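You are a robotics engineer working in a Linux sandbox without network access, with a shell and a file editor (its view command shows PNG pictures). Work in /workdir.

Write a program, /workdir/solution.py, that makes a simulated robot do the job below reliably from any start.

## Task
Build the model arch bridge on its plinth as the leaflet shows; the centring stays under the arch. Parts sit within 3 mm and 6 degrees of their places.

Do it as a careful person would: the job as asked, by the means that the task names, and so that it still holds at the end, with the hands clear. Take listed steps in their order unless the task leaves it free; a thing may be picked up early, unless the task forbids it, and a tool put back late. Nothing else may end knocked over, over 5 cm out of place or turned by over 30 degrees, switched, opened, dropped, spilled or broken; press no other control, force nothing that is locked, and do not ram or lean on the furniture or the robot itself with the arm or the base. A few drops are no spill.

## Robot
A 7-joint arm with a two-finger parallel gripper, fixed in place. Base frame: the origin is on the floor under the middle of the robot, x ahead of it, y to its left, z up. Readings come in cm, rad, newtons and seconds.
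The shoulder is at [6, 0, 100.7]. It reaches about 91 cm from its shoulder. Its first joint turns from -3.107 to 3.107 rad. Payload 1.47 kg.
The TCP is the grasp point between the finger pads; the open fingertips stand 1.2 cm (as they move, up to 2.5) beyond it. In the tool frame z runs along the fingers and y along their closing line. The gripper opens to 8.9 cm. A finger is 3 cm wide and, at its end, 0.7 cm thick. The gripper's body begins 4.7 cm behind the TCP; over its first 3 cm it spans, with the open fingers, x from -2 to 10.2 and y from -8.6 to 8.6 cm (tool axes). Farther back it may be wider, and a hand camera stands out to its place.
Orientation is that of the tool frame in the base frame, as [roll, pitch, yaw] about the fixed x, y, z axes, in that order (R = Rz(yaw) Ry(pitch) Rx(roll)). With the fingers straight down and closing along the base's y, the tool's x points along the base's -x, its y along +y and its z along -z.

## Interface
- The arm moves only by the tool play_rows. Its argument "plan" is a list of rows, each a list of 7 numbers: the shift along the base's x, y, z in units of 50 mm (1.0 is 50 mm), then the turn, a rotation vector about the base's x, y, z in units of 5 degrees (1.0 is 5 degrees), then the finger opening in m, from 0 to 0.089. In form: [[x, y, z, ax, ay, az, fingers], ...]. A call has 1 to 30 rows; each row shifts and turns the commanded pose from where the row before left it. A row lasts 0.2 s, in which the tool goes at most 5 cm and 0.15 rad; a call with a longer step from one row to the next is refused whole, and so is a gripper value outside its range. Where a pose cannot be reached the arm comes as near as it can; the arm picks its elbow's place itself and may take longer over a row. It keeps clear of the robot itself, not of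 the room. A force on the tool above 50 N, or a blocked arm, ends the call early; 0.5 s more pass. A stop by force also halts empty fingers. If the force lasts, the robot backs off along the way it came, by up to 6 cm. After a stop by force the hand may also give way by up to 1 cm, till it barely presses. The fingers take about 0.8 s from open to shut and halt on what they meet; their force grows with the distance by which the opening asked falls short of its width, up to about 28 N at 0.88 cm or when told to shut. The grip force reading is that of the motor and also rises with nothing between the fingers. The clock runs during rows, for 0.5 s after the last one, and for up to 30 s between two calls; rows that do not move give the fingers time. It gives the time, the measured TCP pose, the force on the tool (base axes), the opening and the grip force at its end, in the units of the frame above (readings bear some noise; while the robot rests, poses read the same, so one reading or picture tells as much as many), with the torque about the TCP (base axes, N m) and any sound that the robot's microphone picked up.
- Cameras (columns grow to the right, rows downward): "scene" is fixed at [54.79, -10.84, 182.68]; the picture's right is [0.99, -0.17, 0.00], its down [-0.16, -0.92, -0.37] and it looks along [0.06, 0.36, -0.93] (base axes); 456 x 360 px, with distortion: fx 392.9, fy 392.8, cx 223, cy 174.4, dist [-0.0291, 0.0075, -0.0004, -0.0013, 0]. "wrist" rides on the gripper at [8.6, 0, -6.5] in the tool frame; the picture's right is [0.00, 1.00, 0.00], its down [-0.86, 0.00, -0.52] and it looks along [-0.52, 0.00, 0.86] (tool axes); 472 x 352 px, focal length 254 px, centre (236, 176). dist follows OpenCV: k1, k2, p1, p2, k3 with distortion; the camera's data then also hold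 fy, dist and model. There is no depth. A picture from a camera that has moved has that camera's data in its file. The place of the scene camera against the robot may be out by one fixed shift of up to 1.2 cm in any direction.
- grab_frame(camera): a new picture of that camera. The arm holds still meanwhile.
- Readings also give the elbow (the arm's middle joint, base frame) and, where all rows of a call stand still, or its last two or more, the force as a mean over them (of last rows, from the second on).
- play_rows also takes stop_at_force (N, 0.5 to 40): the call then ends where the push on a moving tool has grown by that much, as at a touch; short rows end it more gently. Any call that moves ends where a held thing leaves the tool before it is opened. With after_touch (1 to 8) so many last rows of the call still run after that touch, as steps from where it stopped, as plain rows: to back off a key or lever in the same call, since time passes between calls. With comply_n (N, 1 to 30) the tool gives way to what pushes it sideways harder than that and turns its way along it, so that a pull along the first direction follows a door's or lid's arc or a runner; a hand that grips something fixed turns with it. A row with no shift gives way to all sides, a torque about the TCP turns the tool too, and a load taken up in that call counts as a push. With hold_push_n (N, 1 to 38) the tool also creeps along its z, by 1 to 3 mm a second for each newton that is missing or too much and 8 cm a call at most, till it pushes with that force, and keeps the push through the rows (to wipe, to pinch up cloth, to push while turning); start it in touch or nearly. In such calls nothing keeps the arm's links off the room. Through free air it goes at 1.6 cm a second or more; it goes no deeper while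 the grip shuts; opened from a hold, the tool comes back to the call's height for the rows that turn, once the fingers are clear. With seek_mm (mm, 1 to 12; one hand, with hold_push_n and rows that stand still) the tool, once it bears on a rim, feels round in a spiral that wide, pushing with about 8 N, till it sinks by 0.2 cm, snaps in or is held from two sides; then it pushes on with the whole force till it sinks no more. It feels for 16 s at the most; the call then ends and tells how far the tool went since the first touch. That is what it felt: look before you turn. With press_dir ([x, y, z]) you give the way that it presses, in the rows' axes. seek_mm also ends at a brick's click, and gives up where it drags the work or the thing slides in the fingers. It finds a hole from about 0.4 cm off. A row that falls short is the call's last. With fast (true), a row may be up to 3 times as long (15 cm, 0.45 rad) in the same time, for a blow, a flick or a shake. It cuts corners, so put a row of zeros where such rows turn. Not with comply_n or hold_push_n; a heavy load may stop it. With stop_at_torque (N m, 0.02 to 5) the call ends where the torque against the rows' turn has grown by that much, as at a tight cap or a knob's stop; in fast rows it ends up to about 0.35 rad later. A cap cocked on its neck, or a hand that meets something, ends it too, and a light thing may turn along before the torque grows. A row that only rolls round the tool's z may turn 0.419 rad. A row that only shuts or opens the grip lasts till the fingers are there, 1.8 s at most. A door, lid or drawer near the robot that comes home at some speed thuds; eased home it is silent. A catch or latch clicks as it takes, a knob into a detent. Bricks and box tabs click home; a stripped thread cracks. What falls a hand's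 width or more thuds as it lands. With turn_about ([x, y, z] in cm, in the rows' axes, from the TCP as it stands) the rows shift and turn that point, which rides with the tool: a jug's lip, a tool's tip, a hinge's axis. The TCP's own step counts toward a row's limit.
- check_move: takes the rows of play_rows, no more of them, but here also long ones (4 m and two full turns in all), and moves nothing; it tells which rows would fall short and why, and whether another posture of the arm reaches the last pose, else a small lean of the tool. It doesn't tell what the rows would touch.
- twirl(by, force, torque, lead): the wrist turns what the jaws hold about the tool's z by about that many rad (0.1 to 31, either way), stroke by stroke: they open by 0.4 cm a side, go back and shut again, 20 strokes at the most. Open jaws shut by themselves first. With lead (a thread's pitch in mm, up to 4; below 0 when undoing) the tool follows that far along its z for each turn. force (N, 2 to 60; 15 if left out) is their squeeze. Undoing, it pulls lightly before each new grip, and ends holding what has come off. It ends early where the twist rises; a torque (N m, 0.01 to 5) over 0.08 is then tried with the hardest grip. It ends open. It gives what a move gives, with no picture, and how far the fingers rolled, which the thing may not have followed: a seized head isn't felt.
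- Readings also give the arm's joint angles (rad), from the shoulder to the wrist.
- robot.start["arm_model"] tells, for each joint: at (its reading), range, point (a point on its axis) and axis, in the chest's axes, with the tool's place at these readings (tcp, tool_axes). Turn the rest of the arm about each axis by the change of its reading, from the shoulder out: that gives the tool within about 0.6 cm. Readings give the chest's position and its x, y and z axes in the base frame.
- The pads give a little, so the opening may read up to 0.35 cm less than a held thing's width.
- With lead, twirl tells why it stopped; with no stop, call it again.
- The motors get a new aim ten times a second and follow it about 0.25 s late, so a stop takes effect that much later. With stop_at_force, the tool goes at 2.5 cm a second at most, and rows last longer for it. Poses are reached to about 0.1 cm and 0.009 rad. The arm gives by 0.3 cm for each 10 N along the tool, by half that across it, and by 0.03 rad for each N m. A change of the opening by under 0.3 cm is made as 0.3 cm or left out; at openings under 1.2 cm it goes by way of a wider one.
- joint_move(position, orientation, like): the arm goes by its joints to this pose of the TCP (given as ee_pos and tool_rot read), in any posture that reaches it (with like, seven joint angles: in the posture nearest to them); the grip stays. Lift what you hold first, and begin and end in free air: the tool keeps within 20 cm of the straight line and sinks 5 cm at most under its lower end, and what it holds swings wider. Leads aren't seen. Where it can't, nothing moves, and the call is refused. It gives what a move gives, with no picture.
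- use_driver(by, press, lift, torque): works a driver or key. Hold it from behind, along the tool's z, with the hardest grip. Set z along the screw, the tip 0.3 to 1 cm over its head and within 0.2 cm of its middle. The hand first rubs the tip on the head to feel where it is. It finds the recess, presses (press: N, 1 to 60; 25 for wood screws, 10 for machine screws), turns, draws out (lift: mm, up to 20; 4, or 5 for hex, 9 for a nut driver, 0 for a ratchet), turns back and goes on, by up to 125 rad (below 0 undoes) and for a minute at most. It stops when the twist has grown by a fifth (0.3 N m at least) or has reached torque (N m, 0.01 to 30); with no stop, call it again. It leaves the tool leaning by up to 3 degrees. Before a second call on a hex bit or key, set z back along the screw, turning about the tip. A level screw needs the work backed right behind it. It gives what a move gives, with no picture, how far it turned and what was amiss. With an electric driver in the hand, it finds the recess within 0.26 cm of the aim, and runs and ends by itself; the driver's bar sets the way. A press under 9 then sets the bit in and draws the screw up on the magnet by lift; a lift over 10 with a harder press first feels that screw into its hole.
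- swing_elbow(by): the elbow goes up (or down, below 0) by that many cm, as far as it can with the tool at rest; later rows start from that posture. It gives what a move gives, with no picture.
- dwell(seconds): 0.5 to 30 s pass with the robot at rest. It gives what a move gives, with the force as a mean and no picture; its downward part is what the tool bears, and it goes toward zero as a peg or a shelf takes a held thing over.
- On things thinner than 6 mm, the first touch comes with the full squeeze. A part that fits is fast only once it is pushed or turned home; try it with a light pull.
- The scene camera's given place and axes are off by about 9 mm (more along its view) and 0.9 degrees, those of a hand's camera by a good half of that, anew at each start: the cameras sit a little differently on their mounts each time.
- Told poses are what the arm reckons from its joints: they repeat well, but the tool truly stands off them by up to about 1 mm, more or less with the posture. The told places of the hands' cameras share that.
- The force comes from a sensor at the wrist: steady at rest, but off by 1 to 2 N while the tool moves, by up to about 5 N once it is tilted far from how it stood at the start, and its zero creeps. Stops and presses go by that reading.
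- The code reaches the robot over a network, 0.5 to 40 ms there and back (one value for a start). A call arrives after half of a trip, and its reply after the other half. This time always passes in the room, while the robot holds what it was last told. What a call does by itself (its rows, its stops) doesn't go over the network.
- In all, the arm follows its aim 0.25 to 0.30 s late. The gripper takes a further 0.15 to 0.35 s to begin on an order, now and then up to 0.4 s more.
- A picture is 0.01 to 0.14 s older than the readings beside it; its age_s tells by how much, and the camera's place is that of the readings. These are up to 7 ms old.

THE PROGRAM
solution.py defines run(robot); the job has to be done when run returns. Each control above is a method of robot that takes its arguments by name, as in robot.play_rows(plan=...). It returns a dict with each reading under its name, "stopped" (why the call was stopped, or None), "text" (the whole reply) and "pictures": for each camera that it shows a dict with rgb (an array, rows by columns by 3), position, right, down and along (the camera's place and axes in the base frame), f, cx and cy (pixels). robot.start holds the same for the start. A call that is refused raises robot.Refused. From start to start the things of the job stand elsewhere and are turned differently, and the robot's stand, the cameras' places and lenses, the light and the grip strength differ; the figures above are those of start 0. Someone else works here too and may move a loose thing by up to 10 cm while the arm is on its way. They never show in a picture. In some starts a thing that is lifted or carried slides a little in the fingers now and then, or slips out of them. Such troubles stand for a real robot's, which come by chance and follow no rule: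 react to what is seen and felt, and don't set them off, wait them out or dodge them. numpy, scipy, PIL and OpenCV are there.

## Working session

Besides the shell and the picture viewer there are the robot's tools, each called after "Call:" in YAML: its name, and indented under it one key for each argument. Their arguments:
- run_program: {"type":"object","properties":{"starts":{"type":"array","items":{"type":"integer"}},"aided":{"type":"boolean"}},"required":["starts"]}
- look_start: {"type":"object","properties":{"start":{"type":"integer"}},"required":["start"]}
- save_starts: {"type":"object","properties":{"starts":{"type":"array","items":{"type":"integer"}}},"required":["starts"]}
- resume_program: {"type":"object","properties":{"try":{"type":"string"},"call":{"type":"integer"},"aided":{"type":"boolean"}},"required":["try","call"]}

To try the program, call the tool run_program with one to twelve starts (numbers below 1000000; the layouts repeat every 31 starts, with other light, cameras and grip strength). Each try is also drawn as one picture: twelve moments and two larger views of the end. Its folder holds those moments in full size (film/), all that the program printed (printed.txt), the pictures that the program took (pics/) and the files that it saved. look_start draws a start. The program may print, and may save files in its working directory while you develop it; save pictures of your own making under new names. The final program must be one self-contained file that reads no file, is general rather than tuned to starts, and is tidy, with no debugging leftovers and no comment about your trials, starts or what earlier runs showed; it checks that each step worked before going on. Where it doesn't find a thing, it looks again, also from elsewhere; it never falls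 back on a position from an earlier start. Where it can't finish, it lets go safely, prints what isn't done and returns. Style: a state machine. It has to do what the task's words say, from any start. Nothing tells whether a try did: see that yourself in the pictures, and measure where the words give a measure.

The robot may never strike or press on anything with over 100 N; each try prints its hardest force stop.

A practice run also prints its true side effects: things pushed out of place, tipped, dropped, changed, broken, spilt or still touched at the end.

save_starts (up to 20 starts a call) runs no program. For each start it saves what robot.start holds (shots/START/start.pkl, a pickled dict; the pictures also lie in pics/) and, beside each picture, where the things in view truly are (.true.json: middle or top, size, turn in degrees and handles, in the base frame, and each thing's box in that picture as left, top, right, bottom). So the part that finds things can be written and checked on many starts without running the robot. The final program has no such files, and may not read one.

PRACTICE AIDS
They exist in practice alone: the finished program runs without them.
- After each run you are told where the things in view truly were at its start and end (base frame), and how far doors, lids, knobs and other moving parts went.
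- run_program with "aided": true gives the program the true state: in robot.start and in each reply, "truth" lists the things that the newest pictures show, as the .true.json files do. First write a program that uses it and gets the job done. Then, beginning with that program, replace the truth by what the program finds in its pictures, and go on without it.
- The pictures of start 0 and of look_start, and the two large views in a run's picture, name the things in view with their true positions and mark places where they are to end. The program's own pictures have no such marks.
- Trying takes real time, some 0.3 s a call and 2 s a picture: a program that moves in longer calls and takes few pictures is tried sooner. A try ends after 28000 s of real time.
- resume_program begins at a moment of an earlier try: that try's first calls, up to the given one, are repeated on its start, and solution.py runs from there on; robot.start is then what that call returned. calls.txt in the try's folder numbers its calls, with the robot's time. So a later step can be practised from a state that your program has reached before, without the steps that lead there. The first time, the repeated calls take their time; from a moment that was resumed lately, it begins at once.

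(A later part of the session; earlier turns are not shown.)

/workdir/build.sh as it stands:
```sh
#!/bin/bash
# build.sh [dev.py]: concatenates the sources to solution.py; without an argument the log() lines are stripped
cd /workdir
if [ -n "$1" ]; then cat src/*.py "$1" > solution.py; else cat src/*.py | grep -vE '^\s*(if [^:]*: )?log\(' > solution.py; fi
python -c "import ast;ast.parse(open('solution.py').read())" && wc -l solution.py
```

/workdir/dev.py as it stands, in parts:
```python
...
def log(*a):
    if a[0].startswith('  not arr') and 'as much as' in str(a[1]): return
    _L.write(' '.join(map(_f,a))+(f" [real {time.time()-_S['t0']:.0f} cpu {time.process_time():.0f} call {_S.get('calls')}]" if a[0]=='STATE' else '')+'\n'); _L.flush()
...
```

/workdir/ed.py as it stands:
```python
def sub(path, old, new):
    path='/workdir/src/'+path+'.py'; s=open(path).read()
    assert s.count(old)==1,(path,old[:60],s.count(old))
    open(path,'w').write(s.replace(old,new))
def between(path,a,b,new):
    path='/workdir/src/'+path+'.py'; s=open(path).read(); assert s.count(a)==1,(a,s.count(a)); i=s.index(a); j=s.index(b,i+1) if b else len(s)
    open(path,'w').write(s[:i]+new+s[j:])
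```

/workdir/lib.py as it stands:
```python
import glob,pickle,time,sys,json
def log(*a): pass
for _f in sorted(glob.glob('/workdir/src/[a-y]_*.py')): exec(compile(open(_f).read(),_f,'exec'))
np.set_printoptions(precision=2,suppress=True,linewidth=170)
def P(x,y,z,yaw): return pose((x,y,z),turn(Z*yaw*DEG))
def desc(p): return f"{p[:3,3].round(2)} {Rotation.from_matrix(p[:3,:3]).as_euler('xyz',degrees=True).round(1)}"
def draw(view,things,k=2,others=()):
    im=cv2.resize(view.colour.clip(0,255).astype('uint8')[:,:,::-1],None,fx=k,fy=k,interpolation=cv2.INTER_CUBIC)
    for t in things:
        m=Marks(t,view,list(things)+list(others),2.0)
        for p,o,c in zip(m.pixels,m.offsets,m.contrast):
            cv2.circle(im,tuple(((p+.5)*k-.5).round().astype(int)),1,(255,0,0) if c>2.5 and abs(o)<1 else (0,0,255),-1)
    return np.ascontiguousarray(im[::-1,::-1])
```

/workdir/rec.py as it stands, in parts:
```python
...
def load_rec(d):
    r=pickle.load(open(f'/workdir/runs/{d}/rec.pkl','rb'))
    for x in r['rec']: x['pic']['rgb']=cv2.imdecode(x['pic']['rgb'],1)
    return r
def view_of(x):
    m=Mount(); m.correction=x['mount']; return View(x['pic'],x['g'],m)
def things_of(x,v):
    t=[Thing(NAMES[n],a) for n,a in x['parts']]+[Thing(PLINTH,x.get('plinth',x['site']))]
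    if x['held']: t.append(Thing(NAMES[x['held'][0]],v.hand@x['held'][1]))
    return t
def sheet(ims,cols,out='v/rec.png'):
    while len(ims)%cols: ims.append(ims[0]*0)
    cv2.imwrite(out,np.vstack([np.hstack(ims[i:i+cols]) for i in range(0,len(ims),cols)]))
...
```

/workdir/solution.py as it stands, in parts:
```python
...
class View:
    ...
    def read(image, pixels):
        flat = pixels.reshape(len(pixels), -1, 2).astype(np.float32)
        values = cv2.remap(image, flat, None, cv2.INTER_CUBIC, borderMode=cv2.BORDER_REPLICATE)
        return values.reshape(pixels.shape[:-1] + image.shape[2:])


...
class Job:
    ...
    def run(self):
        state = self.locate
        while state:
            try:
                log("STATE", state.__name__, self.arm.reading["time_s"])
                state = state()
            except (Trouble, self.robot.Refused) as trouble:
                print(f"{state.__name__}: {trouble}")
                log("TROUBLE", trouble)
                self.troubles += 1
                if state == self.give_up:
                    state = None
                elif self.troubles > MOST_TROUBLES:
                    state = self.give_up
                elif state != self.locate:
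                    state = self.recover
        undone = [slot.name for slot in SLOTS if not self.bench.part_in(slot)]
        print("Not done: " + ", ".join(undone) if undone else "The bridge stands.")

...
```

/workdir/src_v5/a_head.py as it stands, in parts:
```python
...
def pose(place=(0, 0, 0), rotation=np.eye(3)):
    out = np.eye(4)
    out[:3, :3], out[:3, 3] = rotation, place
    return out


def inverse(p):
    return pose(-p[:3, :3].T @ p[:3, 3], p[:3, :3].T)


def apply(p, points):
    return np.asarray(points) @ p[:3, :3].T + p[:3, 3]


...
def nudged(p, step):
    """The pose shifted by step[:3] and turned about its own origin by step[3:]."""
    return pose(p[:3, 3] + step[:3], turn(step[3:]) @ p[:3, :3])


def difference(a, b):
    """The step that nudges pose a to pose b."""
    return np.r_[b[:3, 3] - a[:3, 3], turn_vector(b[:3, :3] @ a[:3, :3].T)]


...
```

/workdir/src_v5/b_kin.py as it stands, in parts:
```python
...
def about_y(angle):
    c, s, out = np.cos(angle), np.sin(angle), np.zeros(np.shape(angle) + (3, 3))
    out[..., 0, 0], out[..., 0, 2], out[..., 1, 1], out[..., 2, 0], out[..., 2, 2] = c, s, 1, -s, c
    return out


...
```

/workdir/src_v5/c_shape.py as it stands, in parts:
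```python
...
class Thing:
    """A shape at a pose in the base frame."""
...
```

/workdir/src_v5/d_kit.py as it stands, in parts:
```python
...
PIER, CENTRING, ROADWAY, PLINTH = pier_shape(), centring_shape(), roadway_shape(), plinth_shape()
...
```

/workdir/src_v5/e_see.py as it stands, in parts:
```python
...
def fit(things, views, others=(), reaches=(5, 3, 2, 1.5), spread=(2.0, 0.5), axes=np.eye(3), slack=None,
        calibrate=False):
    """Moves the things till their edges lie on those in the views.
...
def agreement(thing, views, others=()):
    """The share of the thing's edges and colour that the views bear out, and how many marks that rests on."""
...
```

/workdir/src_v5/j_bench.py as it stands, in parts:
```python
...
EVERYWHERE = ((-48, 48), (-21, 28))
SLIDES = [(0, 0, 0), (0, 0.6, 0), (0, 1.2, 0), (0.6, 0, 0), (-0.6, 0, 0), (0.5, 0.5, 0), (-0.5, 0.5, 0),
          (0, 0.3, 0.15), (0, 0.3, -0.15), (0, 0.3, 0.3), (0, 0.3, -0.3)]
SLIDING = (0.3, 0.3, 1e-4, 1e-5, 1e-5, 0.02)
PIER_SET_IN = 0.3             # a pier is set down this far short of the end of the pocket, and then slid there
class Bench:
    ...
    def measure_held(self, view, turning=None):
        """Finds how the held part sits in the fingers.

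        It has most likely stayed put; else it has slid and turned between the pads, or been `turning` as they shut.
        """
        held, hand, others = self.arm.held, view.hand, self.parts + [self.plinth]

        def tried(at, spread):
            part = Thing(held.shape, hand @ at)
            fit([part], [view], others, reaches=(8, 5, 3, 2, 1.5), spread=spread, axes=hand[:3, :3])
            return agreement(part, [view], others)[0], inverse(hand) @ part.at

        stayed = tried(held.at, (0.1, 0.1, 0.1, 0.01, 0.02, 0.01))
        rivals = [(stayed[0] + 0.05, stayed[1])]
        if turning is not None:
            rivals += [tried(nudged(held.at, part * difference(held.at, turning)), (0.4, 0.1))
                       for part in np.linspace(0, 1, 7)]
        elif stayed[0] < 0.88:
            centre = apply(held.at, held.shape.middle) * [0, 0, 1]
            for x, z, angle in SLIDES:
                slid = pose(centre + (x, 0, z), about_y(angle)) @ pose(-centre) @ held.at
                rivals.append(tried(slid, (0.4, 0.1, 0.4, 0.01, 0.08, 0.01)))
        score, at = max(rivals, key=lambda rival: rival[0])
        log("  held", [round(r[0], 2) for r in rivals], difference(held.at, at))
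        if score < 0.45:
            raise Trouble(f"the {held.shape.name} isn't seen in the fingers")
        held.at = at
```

```bash
cd /workdir; cat src/k_plan.py; cat dev.py; cat summ.sh
```

```text
# ---------------------------------------------------------------- choosing what to do next

REGRIP = 2.0                  # the cost of setting a part down once more
TOPPLE = 50 * DEG             # a roadway that lies on its side is let go at this slant, and settles on its base
NO_WAY = 40.0                 # the cost of a spot from which no way on is known


class Taking:
    """For each grip on a part: the cost of taking it so, the opening, and the tool's pose in the part's frame.

    Where the arm can't bring the fingers square to the part they come `askew`, and turn it as they shut.
    """

    def __init__(self, kinematics, part, obstacles):
        self.part, self.grips = part, grips_for(part.shape)
        self.costs, self.openings = access(kinematics, part.shape, part.at, self.grips, obstacles)
        self.tools, self.askew = self.grips.tools.copy(), self.costs.min() == np.inf
        for angle in np.array([7, -7, 14, -14, 20, -20, 30, -30, 40, -40]) * DEG if self.askew else ():
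            pivots, swivel = apply(part.at, self.grips.contacts), about_z(angle)
            at = poses(pivots + (part.at[:3, 3] - pivots) @ swivel.T, [swivel @ part.at[:3, :3]] * len(pivots))
            costs = access(kinematics, part.shape, at, self.grips, obstacles)[0] + 6 * abs(angle)
            tools = at @ self.grips.tools
            rows = np.flatnonzero((costs < self.costs) & (np.abs(tools[:, 2, 1]) < 0.3))
            for back in (0, 2, STAND_OFF):
                rows = rows[clearance(tools[rows] @ pose(-back * Z), hand_solids(OPEN), obstacles + [part]) > 0.2]
            self.costs[rows], self.openings[rows], self.tools[rows] = costs[rows], OPEN, inverse(part.at) @ tools[rows]


class Move:
    """Taking a part by one of its grips to a slot, or (with no slot) to a free spot on the board."""

    def __init__(self, taking, k, target, slot=None):
        self.part, self.askew, self.target, self.slot = taking.part, taking.askew, target, slot
        self.grip, self.tool, self.opening = taking.grips[[k]], taking.tools[k], taking.openings[k]
        self.catches, self.bias = 0, np.zeros(3)


def varied(shape, grips, costs, wide):
    """The rows of the cheapest grips of each kind; if `wide`, also of a deep, a middling and a shallow one."""
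    rows = leaders(-costs, grips.kinds, 2)
    if wide:
        merits = -grips.costs - 0.3 * norm(grips.contacts - shape.balance)
        rows = np.union1d(rows, leaders(merits, 20 * grips.kinds + np.round(2 * grips.costs), 1))
    return rows[costs[rows] < np.inf]


def room_for(shape, spots, obstacles):
    """How far the shape at each spot lies from all but the board and the desk."""
    things = [thing for thing in obstacles if thing.shape not in (BOARD, DESK_TOP)]
    return clearance(spots, [(solid, 0.0) for solid in shape.solids], things, 3.5)


class Planner:
    """Chooses the parts, their grips and where they go."""

    def __init__(self, bench):
        self.bench, self.kinematics = bench, bench.arm.kinematics
        self.failed = []          # tool poses at which taking a part has failed
        self.visited = []         # poses at which a part has been set aside

    def taking(self, part):
        """The ways to take the part; those like one that has failed there cost more."""
        taking = Taking(self.kinematics, part, self.bench.obstacles(but=part))
        for tool in self.failed:
            apart = part.at @ taking.tools - tool
            taking.costs += 1.5 * (norm(apart[:, :3, :3]).max(1) < 0.3) * (norm(apart[:, :3, 3]) < 3)
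        return taking

    def leaving(self, slot, obstacles=None):
        """Each grip's cost for leaving a part in the slot (by default, when its turn has come), and the part's pose."""
        plinth = self.bench.plinth.at
        earlier = [Thing(other.shape, plinth @ other.ways[0]) for other in SLOTS if other.step < slot.step]
        obstacles, targets = obstacles or self.bench.fixtures() + earlier, plinth @ np.array(slot.ways)
        costs = np.array([access(self.kinematics, slot.shape, at, grips_for(slot.shape), obstacles)[0]
                          for at in targets])
        return costs.min(0), targets[costs.argmin(0)]

    def free_spots(self, shape, grips, obstacles):
        """Poses in which the shape can lie free, at a few places to which these grips can bring it, and their costs.

        The places lie on the board, or else on the desk at its ends.
        """
        site, rests = self.bench.site, shape.resting_turns(18 * DEG)
        places = np.array([(x, y, DESK * (abs(x) > BOARD_X[1])) for x in range(-44, 45, 2) for y in range(-13, 8, 2)])
        if shape is ROADWAY:
            rests = np.concatenate([rests, turn(np.outer((-1, 1), TOPPLE * X))])
        turns = (about_z(np.arange(12) * 30 * DEG)[:, None] @ rests).reshape(-1, 3, 3)
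        place, turns = np.repeat(np.arange(len(places)), len(turns)), np.tile(turns, (len(places), 1, 1))
        origins = places[place] - turns @ shape.middle
        origins[:, 2] = places[place, 2] - np.min(turns[:, 2] @ shape.corners.T, axis=1)
        spots, on_desk = site @ poses(origins, turns), places[place, 2] < 0
        x, y, _ = (shape.corners @ turns.transpose(0, 2, 1) + origins[:, None]).T
        rims = np.min([(BOARD_X[1] - np.abs(x)) * (1 - 2 * on_desk), y - BOARD_Y[0], BOARD_Y[1] - y], axis=(0, 1))
        room = np.minimum(room_for(shape, spots, obstacles), rims + 0.5)
        worth = room.reshape(len(places), -1).max(1) + room.reshape(len(places), -1).mean(1) + 2 * places[:, 2]
        worth -= 0.24 * np.abs(norm(apply(site, places) - self.kinematics.shoulder) - 55)
        rows = np.flatnonzero(room > 1)
        usable = np.unique(place[rows[self.at_spots(shape, spots[rows], grips, obstacles, 0.04).min(1) < np.inf]])
        chosen = usable[leaders(worth[usable], np.round(places[usable, :2] / 9) @ [100, 1], 1)[:5]]
        keep = np.isin(place, chosen) & (room > 1)
        return spots[keep], (0.3 * (3.5 - room) + 0.5 * (turns[:, 2, 2] < 0.9) + on_desk)[keep]

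    def leaning_spots(self, shape, obstacles):
        """Poses in which the shape stands on the desk and leans on an end of the board, and a cost for each.

        There a part that has been laid down by its top and bottom can be taken by its front and back.
        """
        spots = []
        for x, y, side, way_up in itertools.product(BOARD_X, np.arange(-10, 6, 3), (-1, 1), (-1, 1)):
            normal, slope = unit(Z + np.sign(x) * X), unit(Z - np.sign(x) * X)
            axes = np.c_[side * way_up * np.cross(normal, slope), side * normal, way_up * slope]
            at = pose((x, y, 0) + HALF * normal, axes)
            spots.append(shifted(at, (DESK - apply(at, shape.corners)[:, 2].min()) / slope[2] * slope))
        spots = self.bench.site @ np.array(spots)
        room = room_for(shape, spots, obstacles)
        return spots[room > 1], 0.3 * (3.5 - room[room > 1]) + 3

    def at_spots(self, shape, spots, grips, obstacles, least):
        """The cost of each grip (columns) at each spot (rows)."""
        count = len(grips.costs)
        at, rows = np.repeat(spots, count, 0), np.tile(np.arange(count), len(spots))
        return access(self.kinematics, shape, at, grips[rows], obstacles, least)[0].reshape(len(spots), count)

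    def best_spot(self, part, grips, costs):
        """The free spot from which the part can best go on to its slot, and which of the grips takes it there."""
        shape, obstacles = part.shape, self.bench.obstacles(but=part)
        if costs.min() == np.inf:
            return None, None
        cheapest = leaders(-costs, grips.kinds, 1)[:3]
        spots, stays = self.free_spots(shape, grips[cheapest[costs[cheapest] < np.inf]], obstacles)
        if shape is CENTRING:
            spots, stays = map(np.concatenate, zip((spots, stays), self.leaning_spots(shape, obstacles)))
        if not len(spots):
            return None, None
        slots = [slot for slot in SLOTS if slot.shape is shape]
        slots = [slot for slot in slots if not self.bench.part_in(slot)] or slots
        leaving = np.min([self.leaving(slot)[0] for slot in slots if slot.step == slots[0].step], axis=0)
        every, extra = grips_for(shape), stays + norm(spots[:, :3, 3] - part.middle) / 80
        for used in self.visited + [part.at]:
            extra += 4 * (norm((spots - used)[:, :3, :3]).max(1) < 0.2) * (norm((spots - used)[:, :3, 3]) < 3)
        for wide in (False, True):
            firsts = varied(shape, grips, costs, wide)
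            lasts = varied(shape, every, np.minimum(leaving, NO_WAY + every.costs) if wide else leaving, wide)
            down = self.at_spots(shape, spots, grips[firsts], obstacles, 0.04)
            up = self.at_spots(shape, spots, every[lasts], obstacles, 0.15)
            onward, table = np.min(up + leaving[lasts], axis=1, initial=NO_WAY), np.hstack([up, down])
            if shape is ROADWAY:
                onward[within(spots[:, 2, 2], np.cos([TOPPLE + 0.1, TOPPLE - 0.1]))] = 4 * REGRIP
            for _ in range(2):
                by_grip = np.min(table + (stays + onward)[:, None], axis=0)
                onward = np.minimum(onward, np.min(table + by_grip, axis=1) + REGRIP)
            totals = down + costs[firsts] + (extra + onward)[:, None]
            best, k = np.unravel_index(np.argmin(totals), totals.shape)
            log("best spot", totals[best, k], onward[best], len(spots), table.shape[1])
            if totals[best, k] < NO_WAY:
                break
        return (spots[best], firsts[k]) if totals[best, k] < np.inf else (None, None)

    def to_a_spot(self, taking):
        spot, k = self.best_spot(taking.part, taking.grips, taking.costs)
        return None if spot is None else Move(taking, k, spot)

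    def aside(self, parts):
        """A move that takes the first of the parts that can be taken out of the way."""
        for part in parts:
            move = self.to_a_spot(self.taking(part))
            if move:
                return move
        raise Trouble("no part can be reached")

    def next_move(self):
        """The next move, or None when the bridge stands."""
        bench = self.bench
        empty = [slot for slot in SLOTS if not bench.part_in(slot)]
        if not empty:
            return None
        step, shape = empty[0].step, empty[0].shape
        early = [bench.part_in(slot) for slot in SLOTS if slot.step > step and slot not in empty]
        loose = [part for part in bench.parts if part not in bench.built()]
        astray = [part for part in loose if bench.on_plinth(part)]
        in_the_way = sorted(early + astray, key=lambda part: -part.middle[2])
        if early or any(part.shape is not shape for part in astray):
            return self.aside(in_the_way)
        slots = [slot for slot in empty if slot.shape is shape]
        parts = in_the_way[:1] or [part for part in loose if part.shape is shape]
        takings, leavings = [self.taking(part) for part in parts], [self.leaving(slot)[0] for slot in slots]
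        table = np.array([[min(np.min(taking.costs + leaving), 8 + taking.costs.min(), 30) for leaving in leavings]
                          for taking in takings]) + [0 if slot.step == step else 100 for slot in slots]
        log("table", [slot.name for slot in slots], table.tolist())
        for i, j in sorted(zip(*linear_sum_assignment(table)), key=lambda pair: table[pair]):
            if slots[j].step == step:
                taking, (costs, targets) = takings[i], self.leaving(slots[j], bench.obstacles(but=parts[i]))
                k = np.argmin(taking.costs + costs)
                if not taking.askew and taking.costs[k] + costs[k] < 12 + taking.costs.min():
                    return Move(taking, k, targets[k], slots[j])
                move = self.to_a_spot(taking) if costs.min() < np.inf else None
                if move:
                    return move
        return self.aside(self.hindering(parts, [slot for slot in slots if slot.step == step], loose))

    def hindering(self, parts, slots, loose):
        """The loose parts that keep the hand from the parts or from their slots, the nearest first."""
        bench = self.bench
        others = [part for part in loose if part not in parts]
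        fixed = [thing for thing in bench.obstacles() if thing not in loose]
        places = [part.middle for part in parts if self.taking(part).costs.min() == np.inf
                  and Taking(self.kinematics, part, fixed).costs.min() < np.inf]
        places += [apply(bench.plinth.at @ slot.ways[0], slot.shape.middle) for slot in slots
                   if self.leaving(slot, fixed + others)[0].min() == np.inf]
        return sorted(others, key=lambda part: part.distance(np.array(places)).min())[:3] if places else []


# ======== development logging
import time,pickle,os,traceback
np.set_printoptions(precision=3,suppress=True,linewidth=200)
_L=open('log.txt','w'); _S={'n':0,'job':None,'truth':{}, 'rec':[], 't0':time.time()}
_N={'bridge pier':PIER,'arch centring':CENTRING,'arch stone':STONE,'keystone':KEYSTONE,'roadway':ROADWAY}
def _f(a):
    j=_S['job']
    if isinstance(a,Thing):
        p=inverse(j.bench.site)@a.at
        tr=[t for t in _S.get('last',[]) if _N.get(t['name']) is a.shape]
        e=min([a.middle-t['centre'] for t in tr],key=norm) if tr else None
        return f"{a.shape.name} mid{apply(p,a.shape.middle).round(2)} rpy{Rotation.from_matrix(p[:3,:3]).as_euler('xyz',degrees=True).round(1)}"+(f" err{e.round(2)}" if e is not None else '')
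    if isinstance(a,View):
        _S['n']+=1
        _S['rec'].append(dict(pic=j.arm.last_picture,g=j.arm.width,site=j.bench.site,plinth=j.bench.plinth.at,mount=j.arm.mount.correction,parts=[(p.shape.name,p.at) for p in j.bench.parts],held=j.arm.held and (j.arm.held.shape.name,j.arm.held.at),truth=_S.get('last')))
        c=inverse(j.bench.site)@a.camera
        return f"#{_S['n']-1} call{_S.get('calls')} cam{c[:3,3].round(1)}"
    if isinstance(a,Move):
        def td(tool):
            z=(inverse(j.bench.site)@tool)[:3]; return f"z{z[:,2].round(2)} x{z[:,0].round(1)} tcp{z[:,3].round(1)}"
        return f"{_f(a.part)} -> {a.slot.name if a.slot else _f(Thing(a.part.shape,a.target))} kind {a.grip.kinds[0]} open {a.opening:.1f} | {'ASKEW ' if a.askew else ''}{td(a.part.at@a.tool)} | {td(a.target@a.grip.tools[0])}"
    if isinstance(a,Bench):
        o=[]
        for s in SLOTS:
            c=[p for p in a.parts if p.shape is s.shape and s.miss(a.plinth,p)[0]<1.5]
            if c: o.append(f"{s.name}{((c[0].middle-apply(s.nearest(a.plinth,c[0].at),s.shape.middle))@a.site[:3,:3]*10).round(1)}{s.miss(a.plinth,c[0])[1]/DEG:.1f}")
        return ' '.join(o)
    if isinstance(a,(float,np.floating)): return f"{a:.3f}"
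    if isinstance(a,list): return str(np.array(a).round(2).tolist()) if a and not isinstance(a[0],str) else str(a)
    return str(a).replace('np.float64','')[:150]
def log(*a):
    if a[0].startswith('  not arr') and 'as much as' in str(a[1]): return
    _L.write(' '.join(map(_f,a))+(f" [real {time.time()-_S['t0']:.0f} cpu {time.process_time():.0f} call {_S.get('calls')}]" if a[0]=='STATE' else '')+'\n'); _L.flush()
class _R:
    def __init__(s,r): s.r=r; _S['calls']=0
    def __getattr__(s,k):
        v=getattr(s.r,k)
        if k in('start','Refused'): return v
        def call(**kw):
            o=v(**kw); _S['calls']+=1
            if o.get('time_s',0)>1900: raise RuntimeError('dev time cap')
            if o.get('truth') and k=='grab_frame': _S['last']=o['truth']
            if (o.get('stopped') and 'as much as was asked' not in o['stopped']) or o.get('sound') or 'thud' in o.get('text',''): log('   call',_S['calls'],k,(o.get('stopped') or '')[:60],o.get('sound'),[l for l in o.get('text','').split('\n') if 'thud' in l])
            return o
        return call
def _judge(robot,job):
    if not robot.start.get('truth'): return
    T={}
    for r in _S['rec'][-3:]:
        for t in r['truth'] or []: T[(t['name'],tuple(t.get('centre',())))]=t
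    T=list(T.values()); pl=[t for t in T if t['name']=='bridge plinth'][0]
    yaw=pl['yaw']*DEG; yaw+=np.pi*(np.cos(yaw-np.arctan2(job.bench.site[1,0],job.bench.site[0,0]))<0)
    site=pose(np.r_[pl['centre'][:2],81.5],about_z(yaw)); out=[]; worst=0
    for s in SLOTS:
        w=apply(s.ways[0],s.shape.middle)
        c=[((apply(inverse(site),t['centre'])-w)*10,t) for t in T if _N.get(t['name']) is s.shape]
        e,t=min(c,key=lambda e:norm(e[0])) if c else (np.full(3,99.),None)
        worst=max(worst,norm(e)); out.append(f"{s.name}{e.round(1)}"+(f"y{t['yaw']:.0f}t{t['tilt']}" if t else ''))
    log('JUDGE',f'worst {worst:.1f}'); _L.write(' '.join(out)+'\n'); _L.flush()
_MODEL={'at': [1.50011, -0.65258, -0.83217, 1.81392, -0.47421, 1.77517, -2.46563], 'range': [[-3.05433, 3.05433], [-2.02458, 2.05949], [-3.05433, 3.05433], [-0.05236, 3.15905], [-3.05433, 3.05433], [-1.65806, 3.10669], [-3.05433, 3.05433]], 'point': [[6.0, 0.0, 0.0], [6.0, 0.0, 0.0], [4.74, -17.75, 23.28], [8.81, -15.22, 25.42], [36.06, 2.11, 39.21], [36.06, 2.11, 39.21], [41.99, 6.91, 29.53]], 'axis': [[0.0, 0.0, 1.0], [-0.9975, 0.0707, 0.0], [-0.0429, -0.6058, 0.7945], [-0.6301, 0.6335, 0.449], [0.7629, 0.613, 0.2057], [-0.6268, 0.7792, 0.0024], [0.0007, 0.0036, -1.0]], 'slides': [False, False, False, False, False, False, False], 'tcp': [42.0, 6.96, 14.55], 'tool_axes': [[-1.0, -0.0014, -0.0007], [-0.0014, 1.0, 0.0036], [0.0007, 0.0036, -1.0]]}
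def run(robot):
    if 'arm_model' not in robot.start: robot.start['arm_model']=_MODEL
    if 'scene' not in robot.start.get('pictures',{}):
        o=robot.grab_frame(camera='scene'); robot.start['pictures']=o['pictures']; robot.start['truth']=o.get('truth')
    _S['job']=job=Job(_R(robot))
    try: job.run()
    except Exception: traceback.print_exc(); _L.write(traceback.format_exc()); _L.flush()
    try: _judge(robot,job)
    except Exception: _L.write(traceback.format_exc()); _L.flush()
    for r in _S['rec']:
        r['pic']=dict(r['pic']); r['pic']['rgb']=cv2.imencode('.png',np.asarray(r['pic']['rgb']))[1]
    pickle.dump(dict(rec=_S['rec'],start={k:v for k,v in robot.start.items() if k!='pictures'}),open('rec.pkl','wb'))
#!/bin/bash
# summ.sh <run number>: the main events of each start
for d in runs/$1_start*; do echo "== $d $(grep STATE $d/log.txt | tail -1 | cut -d' ' -f3-) moves $(grep -c ^MOVE $d/log.txt) catches $(grep -c caught $d/log.txt) surveys $(grep -c 'STATE survey' $d/log.txt)"; grep -nE "TROUBLE|JUDGE|Error|   call .*(left|thud|block|force)" $d/log.txt | cut -c1-170 | head -${2:-8}; done
```

```bash
cd /workdir; cat rec.py | head -60; grep -n -B12 -A14 "isn't seen" runs/020_start184/log.txt | cut -c1-260 | head -60
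```

```text
# rec.py <run dir> <idx...> : overlays what the program believed AFTER each picture (state at the next one) -> v/rec.png
from lib import *
NAMES={s.name:s for s in KIT}
def load_rec(d):
    r=pickle.load(open(f'/workdir/runs/{d}/rec.pkl','rb'))
    for x in r['rec']: x['pic']['rgb']=cv2.imdecode(x['pic']['rgb'],1)
    return r
def view_of(x):
    m=Mount(); m.correction=x['mount']; return View(x['pic'],x['g'],m)
def things_of(x,v):
    t=[Thing(NAMES[n],a) for n,a in x['parts']]+[Thing(PLINTH,x.get('plinth',x['site']))]
    if x['held']: t.append(Thing(NAMES[x['held'][0]],v.hand@x['held'][1]))
    return t
def sheet(ims,cols,out='v/rec.png'):
    while len(ims)%cols: ims.append(ims[0]*0)
    cv2.imwrite(out,np.vstack([np.hstack(ims[i:i+cols]) for i in range(0,len(ims),cols)]))
if __name__=='__main__':
    r=load_rec(sys.argv[1])['rec']; ims=[]
    ids=[a for a in sys.argv[2:] if not a.startswith('-')]
    k=1.5 if len(ids)<=4 else 1
    for a in ids:
        i=int(a); v=view_of(r[i]); x=r[min(i+1,len(r)-1)] if '-n' in sys.argv else r[i]
        im=draw(v,[] if '-p' in sys.argv else things_of(x,v),k); cv2.putText(im,a,(5,20),0,.7,(0,255,255),2); ims.append(im)
    sheet(ims,2 if len(ims)<=4 else 3)
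94-STATE approach 146.800 [real 375 cpu 79 call 77]
95-  route 2
96-picture #19 call82 cam[30.6  0.  20.8]
97-  refit pier 0.829 [ 0.037 -0.015 -0.103 -0.002  0.003  0.001]
98-  part pier mid[33.4  15.56  3.84] rpy[  -0.     0.4 -155. ] err[ 0.02 -0.05  0.02] 0.827
99-picture #20 call85 cam[31.1  6.6 18.5]
100-  refit pier 0.849 [-0.033  0.005  0.022 -0.001  0.002  0.003]
101-  part pier mid[33.37 15.55  3.86] rpy[   0.1    0.3 -154.8] err[-0.   -0.03  0.04] 0.849
102-STATE take 190.100 [real 430 cpu 79 call 86]
103-  width 4.120 24.400 [-0.2  1.   0.4]
104-picture #21 call90 cam[31.5 10.3 20. ]
105-  held [0.09, 0.12, 0.13, 0.16, 0.3, 0.28, 0.29, 0.41] [-0.216  0.751 -0.439 -0.472  0.02   0.163]
106:TROUBLE the pier isn't seen in the fingers
107-STATE recover 194.400 [real 440 cpu 80 call 90]
108-STATE put_aside 201.600 [real 456 cpu 80 call 92]
109-  access [2.127] [5.92]
110-  route 2
111-  gap 0.041
112-STATE release 208.800 [real 473 cpu 80 call 95]
113-STATE inspect 212.900 [real 478 cpu 80 call 97]
114-  route 2
115-picture #22 call101 cam[ 30.  -11.8  22.1]
116-picture #23 call104 cam[21.9  3.4 28.5]
117-  plinth 197.000 [0.94, 0.9] [ 0.031 -0.07  -0.     0.     0.    -0.002]
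118-  steady [-0.044  0.005  0.013  0.     0.001 -0.   ] 0.887 222.000 [0.91 0.85]
119-  steady [-0.013 -0.009 -0.    -0.001 -0.    -0.   ] 0.862 110.000 [0.89 0.83]
120-  refit roadway 0.888 [ 0.086 -0.092  0.104  0.002 -0.008  0.002]
```

```bash
cd /workdir; sed -n 90,94p runs/020_start184/log.txt | cut -c1-300; cat > t_askew.py <<'E'
from rec import *
r=load_rec('020_start184')['rec']; x=r[21]; v=view_of(x)
others=[t for t in things_of(x,v)[:-1]]
at0=x['held'][1]
turning=nudged(at0,np.array([-0.216,0.751,-0.439,-0.472,0.02,0.163]))
hand=v.hand
def tried(at,spread):
    part=Thing(PIER,hand@at); fit([part],[v],others,reaches=(8,5,3,2,1.5),spread=spread,axes=hand[:3,:3])
    return agreement(part,[v],others)[0], inverse(hand)@part.at
print(at0.round(2)); print(turning.round(2))
centre=apply(turning,PIER.middle)*[0,0,1]; res=[]
for xx,z,a in SLIDES+[(1.2,0,0),(-1.2,0,0),(0,-0.6,0),(1.8,0,0),(-1.8,0,0)]:
    slid=pose(centre+(xx,0,z),about_y(a))@pose(-centre)@turning
    s,at=tried(slid,(0.4,0.1,0.4,0.01,0.08,0.01)); res.append((s,at)); print(xx,z,a,round(s,2),difference(turning,at).round(2))
s,at=max(res,key=lambda r:r[0])
sheet([draw(v,[Thing(PIER,hand@turning)],1.5),draw(v,[Thing(PIER,hand@at)],1.5)],2)
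E
OMP_NUM_THREADS=1 timeout 200 python t_askew.py
```

```text
STATE choose 146.800 [real 333 cpu 52 call 77]
table ['left pier'] [[7.75]]
best spot 8.391 0.341 230 135
MOVE pier mid[33.36 15.54  3.93] rpy[  -0.1    0.5 -155.1] err[-0.03 -0.03  0.11] -> pier mid[24.   3.   5.3] rpy[   0.    0. -150.] err[12.   -7.72 -1.19] kind 147 open 8.9 | ASKEW z[ 0.09  0.94 -0.34] x[0.  0.3 0.9] tcp[32.3 13.2  7.5] | z[-0.47  0.81 -0.34] x[-0.2  0.3  0.9] tcp[23.6  0.7  8.8]
STATE approach 146.800 [real 375 cpu 79 call 77]
[[-0.17 -0.3   0.94 -7.46]
 [-0.87  0.5   0.    0.84]
 [-0.47 -0.81 -0.35  5.35]
 [ 0.    0.    0.    1.  ]]
[[-0.02 -0.36  0.93 -7.67]
 [-1.    0.02 -0.01  1.6 ]
 [-0.02 -0.93 -0.36  4.91]
 [ 0.    0.    0.    1.  ]]
0 0 0 0.41 [ 0.  0.  0. -0.  0. -0.]
0 0.6 0 0.36 [-0.44  0.08  1.14  0.01  0.01  0.01]
0 1.2 0 0.58 [ 0.47  0.03  1.36 -0.01  0.04 -0.  ]
0.6 0 0 0.39 [ 0.06 -0.01 -0.04 -0.   -0.05  0.  ]
-0.6 0 0 0.37 [-0.07 -0.    0.06 -0.    0.05  0.  ]
0.5 0.5 0 0.43 [ 0.27 -0.01  0.74 -0.    0.02  0.  ]
-0.5 0.5 0 0.39 [-0.01  0.    0.01  0.    0.   -0.  ]
0 0.3 0.15 0.59 [ 0.44 -0.    1.4  -0.    0.14  0.  ]
0 0.3 -0.15 0.35 [-0.19 -0.02 -1.22 -0.   -0.16  0.  ]
0 0.3 0.3 0.46 [ 0.9   0.01  2.44 -0.    0.31  0.  ]
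0 0.3 -0.3 0.37 [-0.12 -0.03 -2.3   0.   -0.34  0.01]
1.2 0 0 0.62 [ 1.13  0.08  0.94 -0.01  0.05  0.  ]
-1.2 0 0 0.22 [-0.98  0.12 -0.45 -0.   -0.04  0.01]
0 -0.6 0 0.31 [-0.11  0.   -0.2  -0.    0.03  0.  ]
1.8 0 0 0.53 [ 1.72 -0.02  0.55  0.    0.02  0.02]
-1.8 0 0 0.16 [-1.98 -0.01 -0.36 -0.   -0.05 -0.  ]
```

View /workdir/v/rec.png

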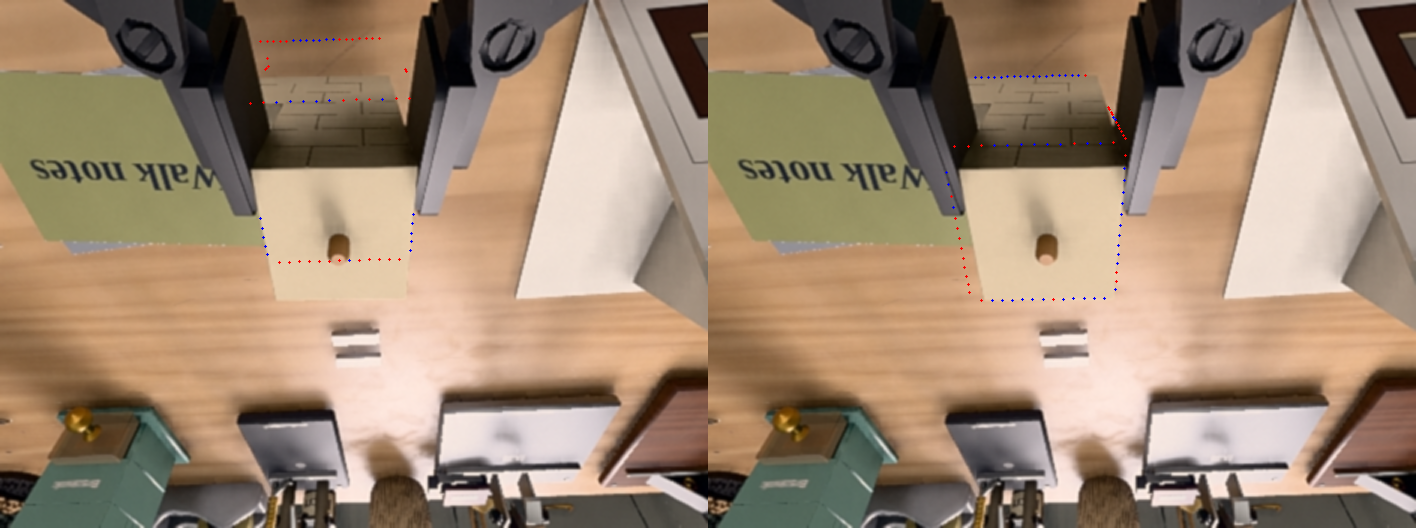

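```bash
cd /workdir; sed -i 's/SLIDES+\[.*\]:/[(0,1.8,0),(0,2.4,0),(0.5,1.5,0),(0.5,2,0),(0,1.5,0),(0,1.5,.1),(0,1.5,-.1)]:/' t_askew.py; OMP_NUM_THREADS=1 timeout 200 python t_askew.py | tail -7
```

```text
0 1.8 0 0.9 [ 0.49 -0.16  1.31 -0.   -0.01  0.01]
0 2.4 0 0.5 [ 0.55 -0.04  2.01 -0.01  0.04  0.01]
0.5 1.5 0 0.9 [ 0.5  -0.16  1.31 -0.   -0.01  0.01]
0.5 2 0 0.6 [ 0.75  0.    1.91  0.    0.07 -0.  ]
0 1.5 0 0.59 [ 0.47  0.03  1.36 -0.01  0.04 -0.  ]
0 1.5 0.1 0.56 [ 1.18 -0.1   1.63 -0.    0.11 -0.01]
0 1.5 -0.1 0.9 [ 0.5  -0.16  1.31 -0.   -0.01  0.01]
```

View /workdir/v/rec.png

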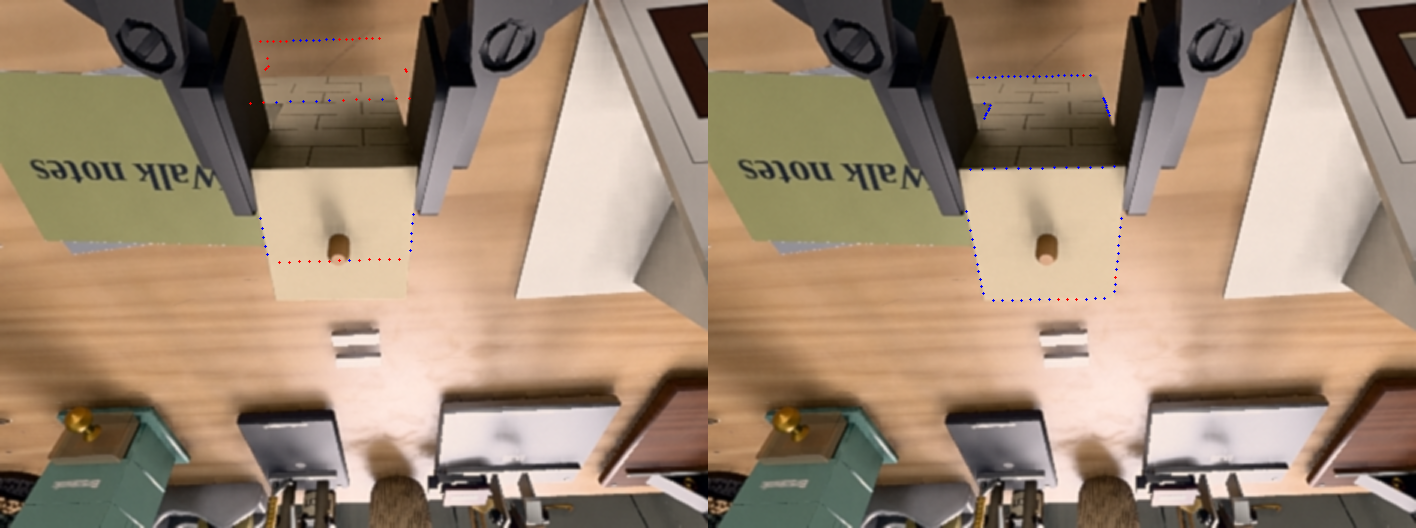

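```bash
cd /workdir; python - <<'E'
from ed import *
sub('j_bench','''SLIDES = [(0, 0, 0), (0, 0.6, 0), (0, 1.2, 0), (0.6, 0, 0), (-0.6, 0, 0), (0.5, 0.5, 0), (-0.5, 0.5, 0),
          (0, 0.3, 0.15), (0, 0.3, -0.15), (0, 0.3, 0.3), (0, 0.3, -0.3)]
''','''# How a part may have slid between the pads: across the fingers, along them, and the angle.
SLIDES = [(0, 0, 0), (0, 0.6, 0), (0, 1.2, 0), (0.6, 0, 0), (-0.6, 0, 0), (0.5, 0.5, 0), (-0.5, 0.5, 0),
          (0, 0.3, 0.15), (0, 0.3, -0.15), (0, 0.3, 0.3), (0, 0.3, -0.3)]
FAR_SLIDES = [(0.3, 0.9, 0), (0.5, 1.4, 0), (-0.5, 1.4, 0), (0, 1.8, 0)]
''')
between('j_bench','''        stayed = tried(held.at, (0.1''','''        score, at = max(rivals, key=lambda rival: rival[0])
        log("  held"''','''        def slid(at, slides):
            centre = apply(at, held.shape.middle) * Z
            return [tried(pose(centre + (x, 0, z), about_y(angle)) @ pose(-centre) @ at,
                          (0.4, 0.1, 0.4, 0.01, 0.08, 0.01)) for x, z, angle in slides]

        stayed = tried(held.at, (0.1, 0.1, 0.1, 0.01, 0.02, 0.01))
        rivals = [(stayed[0] + 0.05, stayed[1])]
        if turning is not None:
            rivals += [tried(nudged(held.at, part * difference(held.at, turning)), (0.4, 0.1))
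                       for part in np.linspace(0, 1, 7)] + slid(turning, SLIDES + FAR_SLIDES)
        elif stayed[0] < 0.88:
            rivals += slid(held.at, SLIDES)
''')
E
sed -n '/def measure_held/,$p' src/j_bench.py; cat ed.py
```

```text
    def measure_held(self, view, turning=None):
        """Finds how the held part sits in the fingers.

        It has most likely stayed put; else it has slid and turned between the pads, or been `turning` as they shut.
        """
        held, hand, others = self.arm.held, view.hand, self.parts + [self.plinth]

        def tried(at, spread):
            part = Thing(held.shape, hand @ at)
            fit([part], [view], others, reaches=(8, 5, 3, 2, 1.5), spread=spread, axes=hand[:3, :3])
            return agreement(part, [view], others)[0], inverse(hand) @ part.at

        def slid(at, slides):
            centre = apply(at, held.shape.middle) * Z
            return [tried(pose(centre + (x, 0, z), about_y(angle)) @ pose(-centre) @ at,
                          (0.4, 0.1, 0.4, 0.01, 0.08, 0.01)) for x, z, angle in slides]

        stayed = tried(held.at, (0.1, 0.1, 0.1, 0.01, 0.02, 0.01))
        rivals = [(stayed[0] + 0.05, stayed[1])]
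        if turning is not None:
            rivals += [tried(nudged(held.at, part * difference(held.at, turning)), (0.4, 0.1))
                       for part in np.linspace(0, 1, 7)] + slid(turning, SLIDES + FAR_SLIDES)
        elif stayed[0] < 0.88:
            rivals += slid(held.at, SLIDES)
        score, at = max(rivals, key=lambda rival: rival[0])
        log("  held", [round(r[0], 2) for r in rivals], difference(held.at, at))
        if score < 0.45:
            raise Trouble(f"the {held.shape.name} isn't seen in the fingers")
        held.at = at
def sub(path, old, new):
    path='/workdir/src/'+path+'.py'; s=open(path).read()
    assert s.count(old)==1,(path,old[:60],s.count(old))
    open(path,'w').write(s.replace(old,new))
def between(path,a,b,new):
    path='/workdir/src/'+path+'.py'; s=open(path).read(); assert s.count(a)==1,(a,s.count(a)); i=s.index(a); j=s.index(b,i+1) if b else len(s)
    open(path,'w').write(s[:i]+new+s[j:])
```

```bash
cd /workdir; python - <<'E'
from ed import *
sub('j_bench','''            rivals += slid(held.at, SLIDES)
''','''            rivals += slid(held.at, SLIDES + (FAR_SLIDES if stayed[0] < 0.5 else []))
''')
sub('m_job','except (Trouble, self.robot.Refused) as trouble:','except (Trouble, self.robot.Refused, ValueError) as trouble:')
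import glob,re
fs=sorted(glob.glob('src/*.py'))
for i,f in enumerate(fs):
    s=open(f).read().strip('\n')+'\n'
    open(f,'w').write(('\n\n' if i else '')+s)
E
./build.sh; awk 'length>120{print FILENAME": "FNR": "length}' solution.py; grep -n "log(" solution.py; python -m pyflakes solution.py 2>&1 | head; python -m pycodestyle --max-line-length=120 solution.py 2>&1 | head; grep -nE "^\s*#|  # " solution.py | cut -c1-150
```

```text
1981 solution.py
252:    """The room that a thing takes (convex solids) and its looks: its edges and the range of log(red / green)."""
283:        spacing = 0.1 * 1.3 ** round(np.log(spacing / 0.1) / np.log(1.3))
488:        self.redness = np.log((self.colour[..., 0] + 8) / (self.colour[..., 1] + 8))
685:        red, green, blue = np.log(cv2.GaussianBlur(image.astype(np.float32), (0, 0), 1) + 12).transpose(2, 0, 1)
python3.13: No module named pyflakes
python3.13: No module named pycodestyle
21:# ---------------------------------------------------------------- poses
91:# ---------------------------------------------------------------- the arm's kinematics
185:# ---------------------------------------------------------------- shapes
317:# ---------------------------------------------------------------- the kit
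319:HALF = 2.2                    # half the width of every part
320:WEDGE = 24 * DEG              # the angle that one stone spans
322:FLOOR = 1.2                   # the floor of the plinth's pocket, over the board
323:RAIL = 1.7                    # the top of the rails round that pocket
324:ARCH_CENTRE = -1.0            # over the pocket's floor
326:PIER_X = 10.0                 # from the middle of the bridge to a pier's origin
327:DESK = -1.5                   # the desk's top, over the board
403:LEAFLETS = [plain("leaflet", Solid([(x, y, z) for x in (-half, half)         # as it is, and less what may be brushed
446:# ---------------------------------------------------------------- measuring in the hand camera's pictures
603:EDGE_NOISE = 0.7              # pixels, allowing for neighbouring marks that err alike
659:# ---------------------------------------------------------------- finding the board
719:# ---------------------------------------------------------------- finding the parts
721:SURE = 0.64                   # the agreement from which a part counts as seen
722:LIKELY = 0.55                 # the same, at a place where it is expected
871:# ---------------------------------------------------------------- keeping clear
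920:# ---------------------------------------------------------------- moving the arm
1127:# ---------------------------------------------------------------- choosing grips
1129:SPARES = (1.8, 1.0)           # how much wider than a part the fingers open
1130:STAND_OFF = 5.0               # the way in and out along the fingers
1243:# ---------------------------------------------------------------- keeping track of the parts
1245:# Wished-for views: the place looked at (x, y), the distance, the camera's side and its tilt (degrees).
1251:# How a part may have slid between the pads: across the fingers, along them, and the angle.
1256:PIER_SET_IN = 0.3             # a pier is set down this far short of the end of the pocket, and then slid there
1455:# ---------------------------------------------------------------- choosing what to do next
1457:REGRIP = 2.0                  # the cost of setting a part down once more
1458:TOPPLE = 50 * DEG             # a roadway that lies on its side is let go at this slant, and settles on its base
1459:NO_WAY = 40.0                 # the cost of a spot from which no way on is known
1512:        self.failed = []          # tool poses at which taking a part has failed
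1513:        self.visited = []         # poses at which a part has been set aside
1665:# ---------------------------------------------------------------- the job
1668:SQUEEZE = 1.3                 # the fingers are told to shut this much further than a part is wide
1669:CLEAR = 13.5                  # a height over the board that no part reaches
1670:ROLL, PITCH = 4.5 * DEG, 2.5 * DEG     # how far a part leans as it enters the pocket
1671:LEEWAY = 0.15                 # how far it may be off sideways then
1672:SEATED = 0.32                 # a part that bears this close over its place has gone in
1684:        self.move = None          # the move under way
1685:        self.focus = None         # the last place of work
1686:        self.seat = None          # the tool's pose with the held part in its place
```

```bash
cd /workdir; cat > t_unused.py <<'E'
import ast,collections,re
src=open('solution.py').read(); t=ast.parse(src)
words=collections.Counter(re.findall(r'[A-Za-z_]\w*',src))
for n in ast.walk(t):
    if isinstance(n,(ast.FunctionDef,ast.ClassDef)) and words[n.name]<2: print('unused def',n.name)
    if isinstance(n,ast.FunctionDef):
        st={x.id for x in ast.walk(n) if isinstance(x,ast.Name) and isinstance(x.ctx,ast.Store)}|{a.arg for a in n.args.args}
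        ld={x.id for x in ast.walk(n) if isinstance(x,ast.Name) and isinstance(x.ctx,ast.Load)}
        for u in st-ld-{'_','self'}: print('unused local',n.name,u)
    if isinstance(n,ast.Attribute) and isinstance(n.ctx,ast.Store) and words[n.attr]<2: print('unused attr',n.attr)
for n in t.body:
    if isinstance(n,ast.Assign):
        for x in ast.walk(n.targets[0]):
            if isinstance(x,ast.Name) and words[x.id]<2: print('unused const',x.id)
    if isinstance(n,(ast.Import,ast.ImportFrom)):
        for a in n.names:
            if words[a.asname or a.name]<2: print('unused import',a.name)
E
python t_unused.py; (OMP_NUM_THREADS=1 timeout 400 python t_fake.py 0 | tail -3) & (OMP_NUM_THREADS=1 timeout 400 python t_fake.py 29 | tail -3); wait
```

```text
unused def __getitem__
   y/z -5/12 5/22 -5/14 -5/19 -16/13 -12/15 -7/17 -16/13 -5/16 -13/16
   moves 10 troubles 0 time 421 legs 25 | pier[37, 7, 5]>[-24, 5, 5][ 0. -0.  1.] k25 t53/69 ASKEW14
   cpu 96
   y/z -5/12 3/8 -5/22 -5/19 -13/19 -17/18 -0/17 -5/17 -6/16 -9/15 -13/16
   moves 11 troubles 0 time 455 legs 31 | pier[33, 16, 4]>[24, 3, 5][0. 0. 1.] k147 t69/69 ASKEW29 ; stone[35, -17, 1]>[-22, -5, 1][ 0. -0.  1.] k257 t3/29
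   cpu 125
```

```bash
cd /workdir; cp -r src src_v6; cp solution.py solution_v6.py; ls runs/020_start184; df -h /workdir | tail -1
```

```text
calls.txt
film
film.png
log.txt
pics
printed.txt
rec.pkl
solution.py
/dev/vda        252G  4.5G   77G   6% /
```

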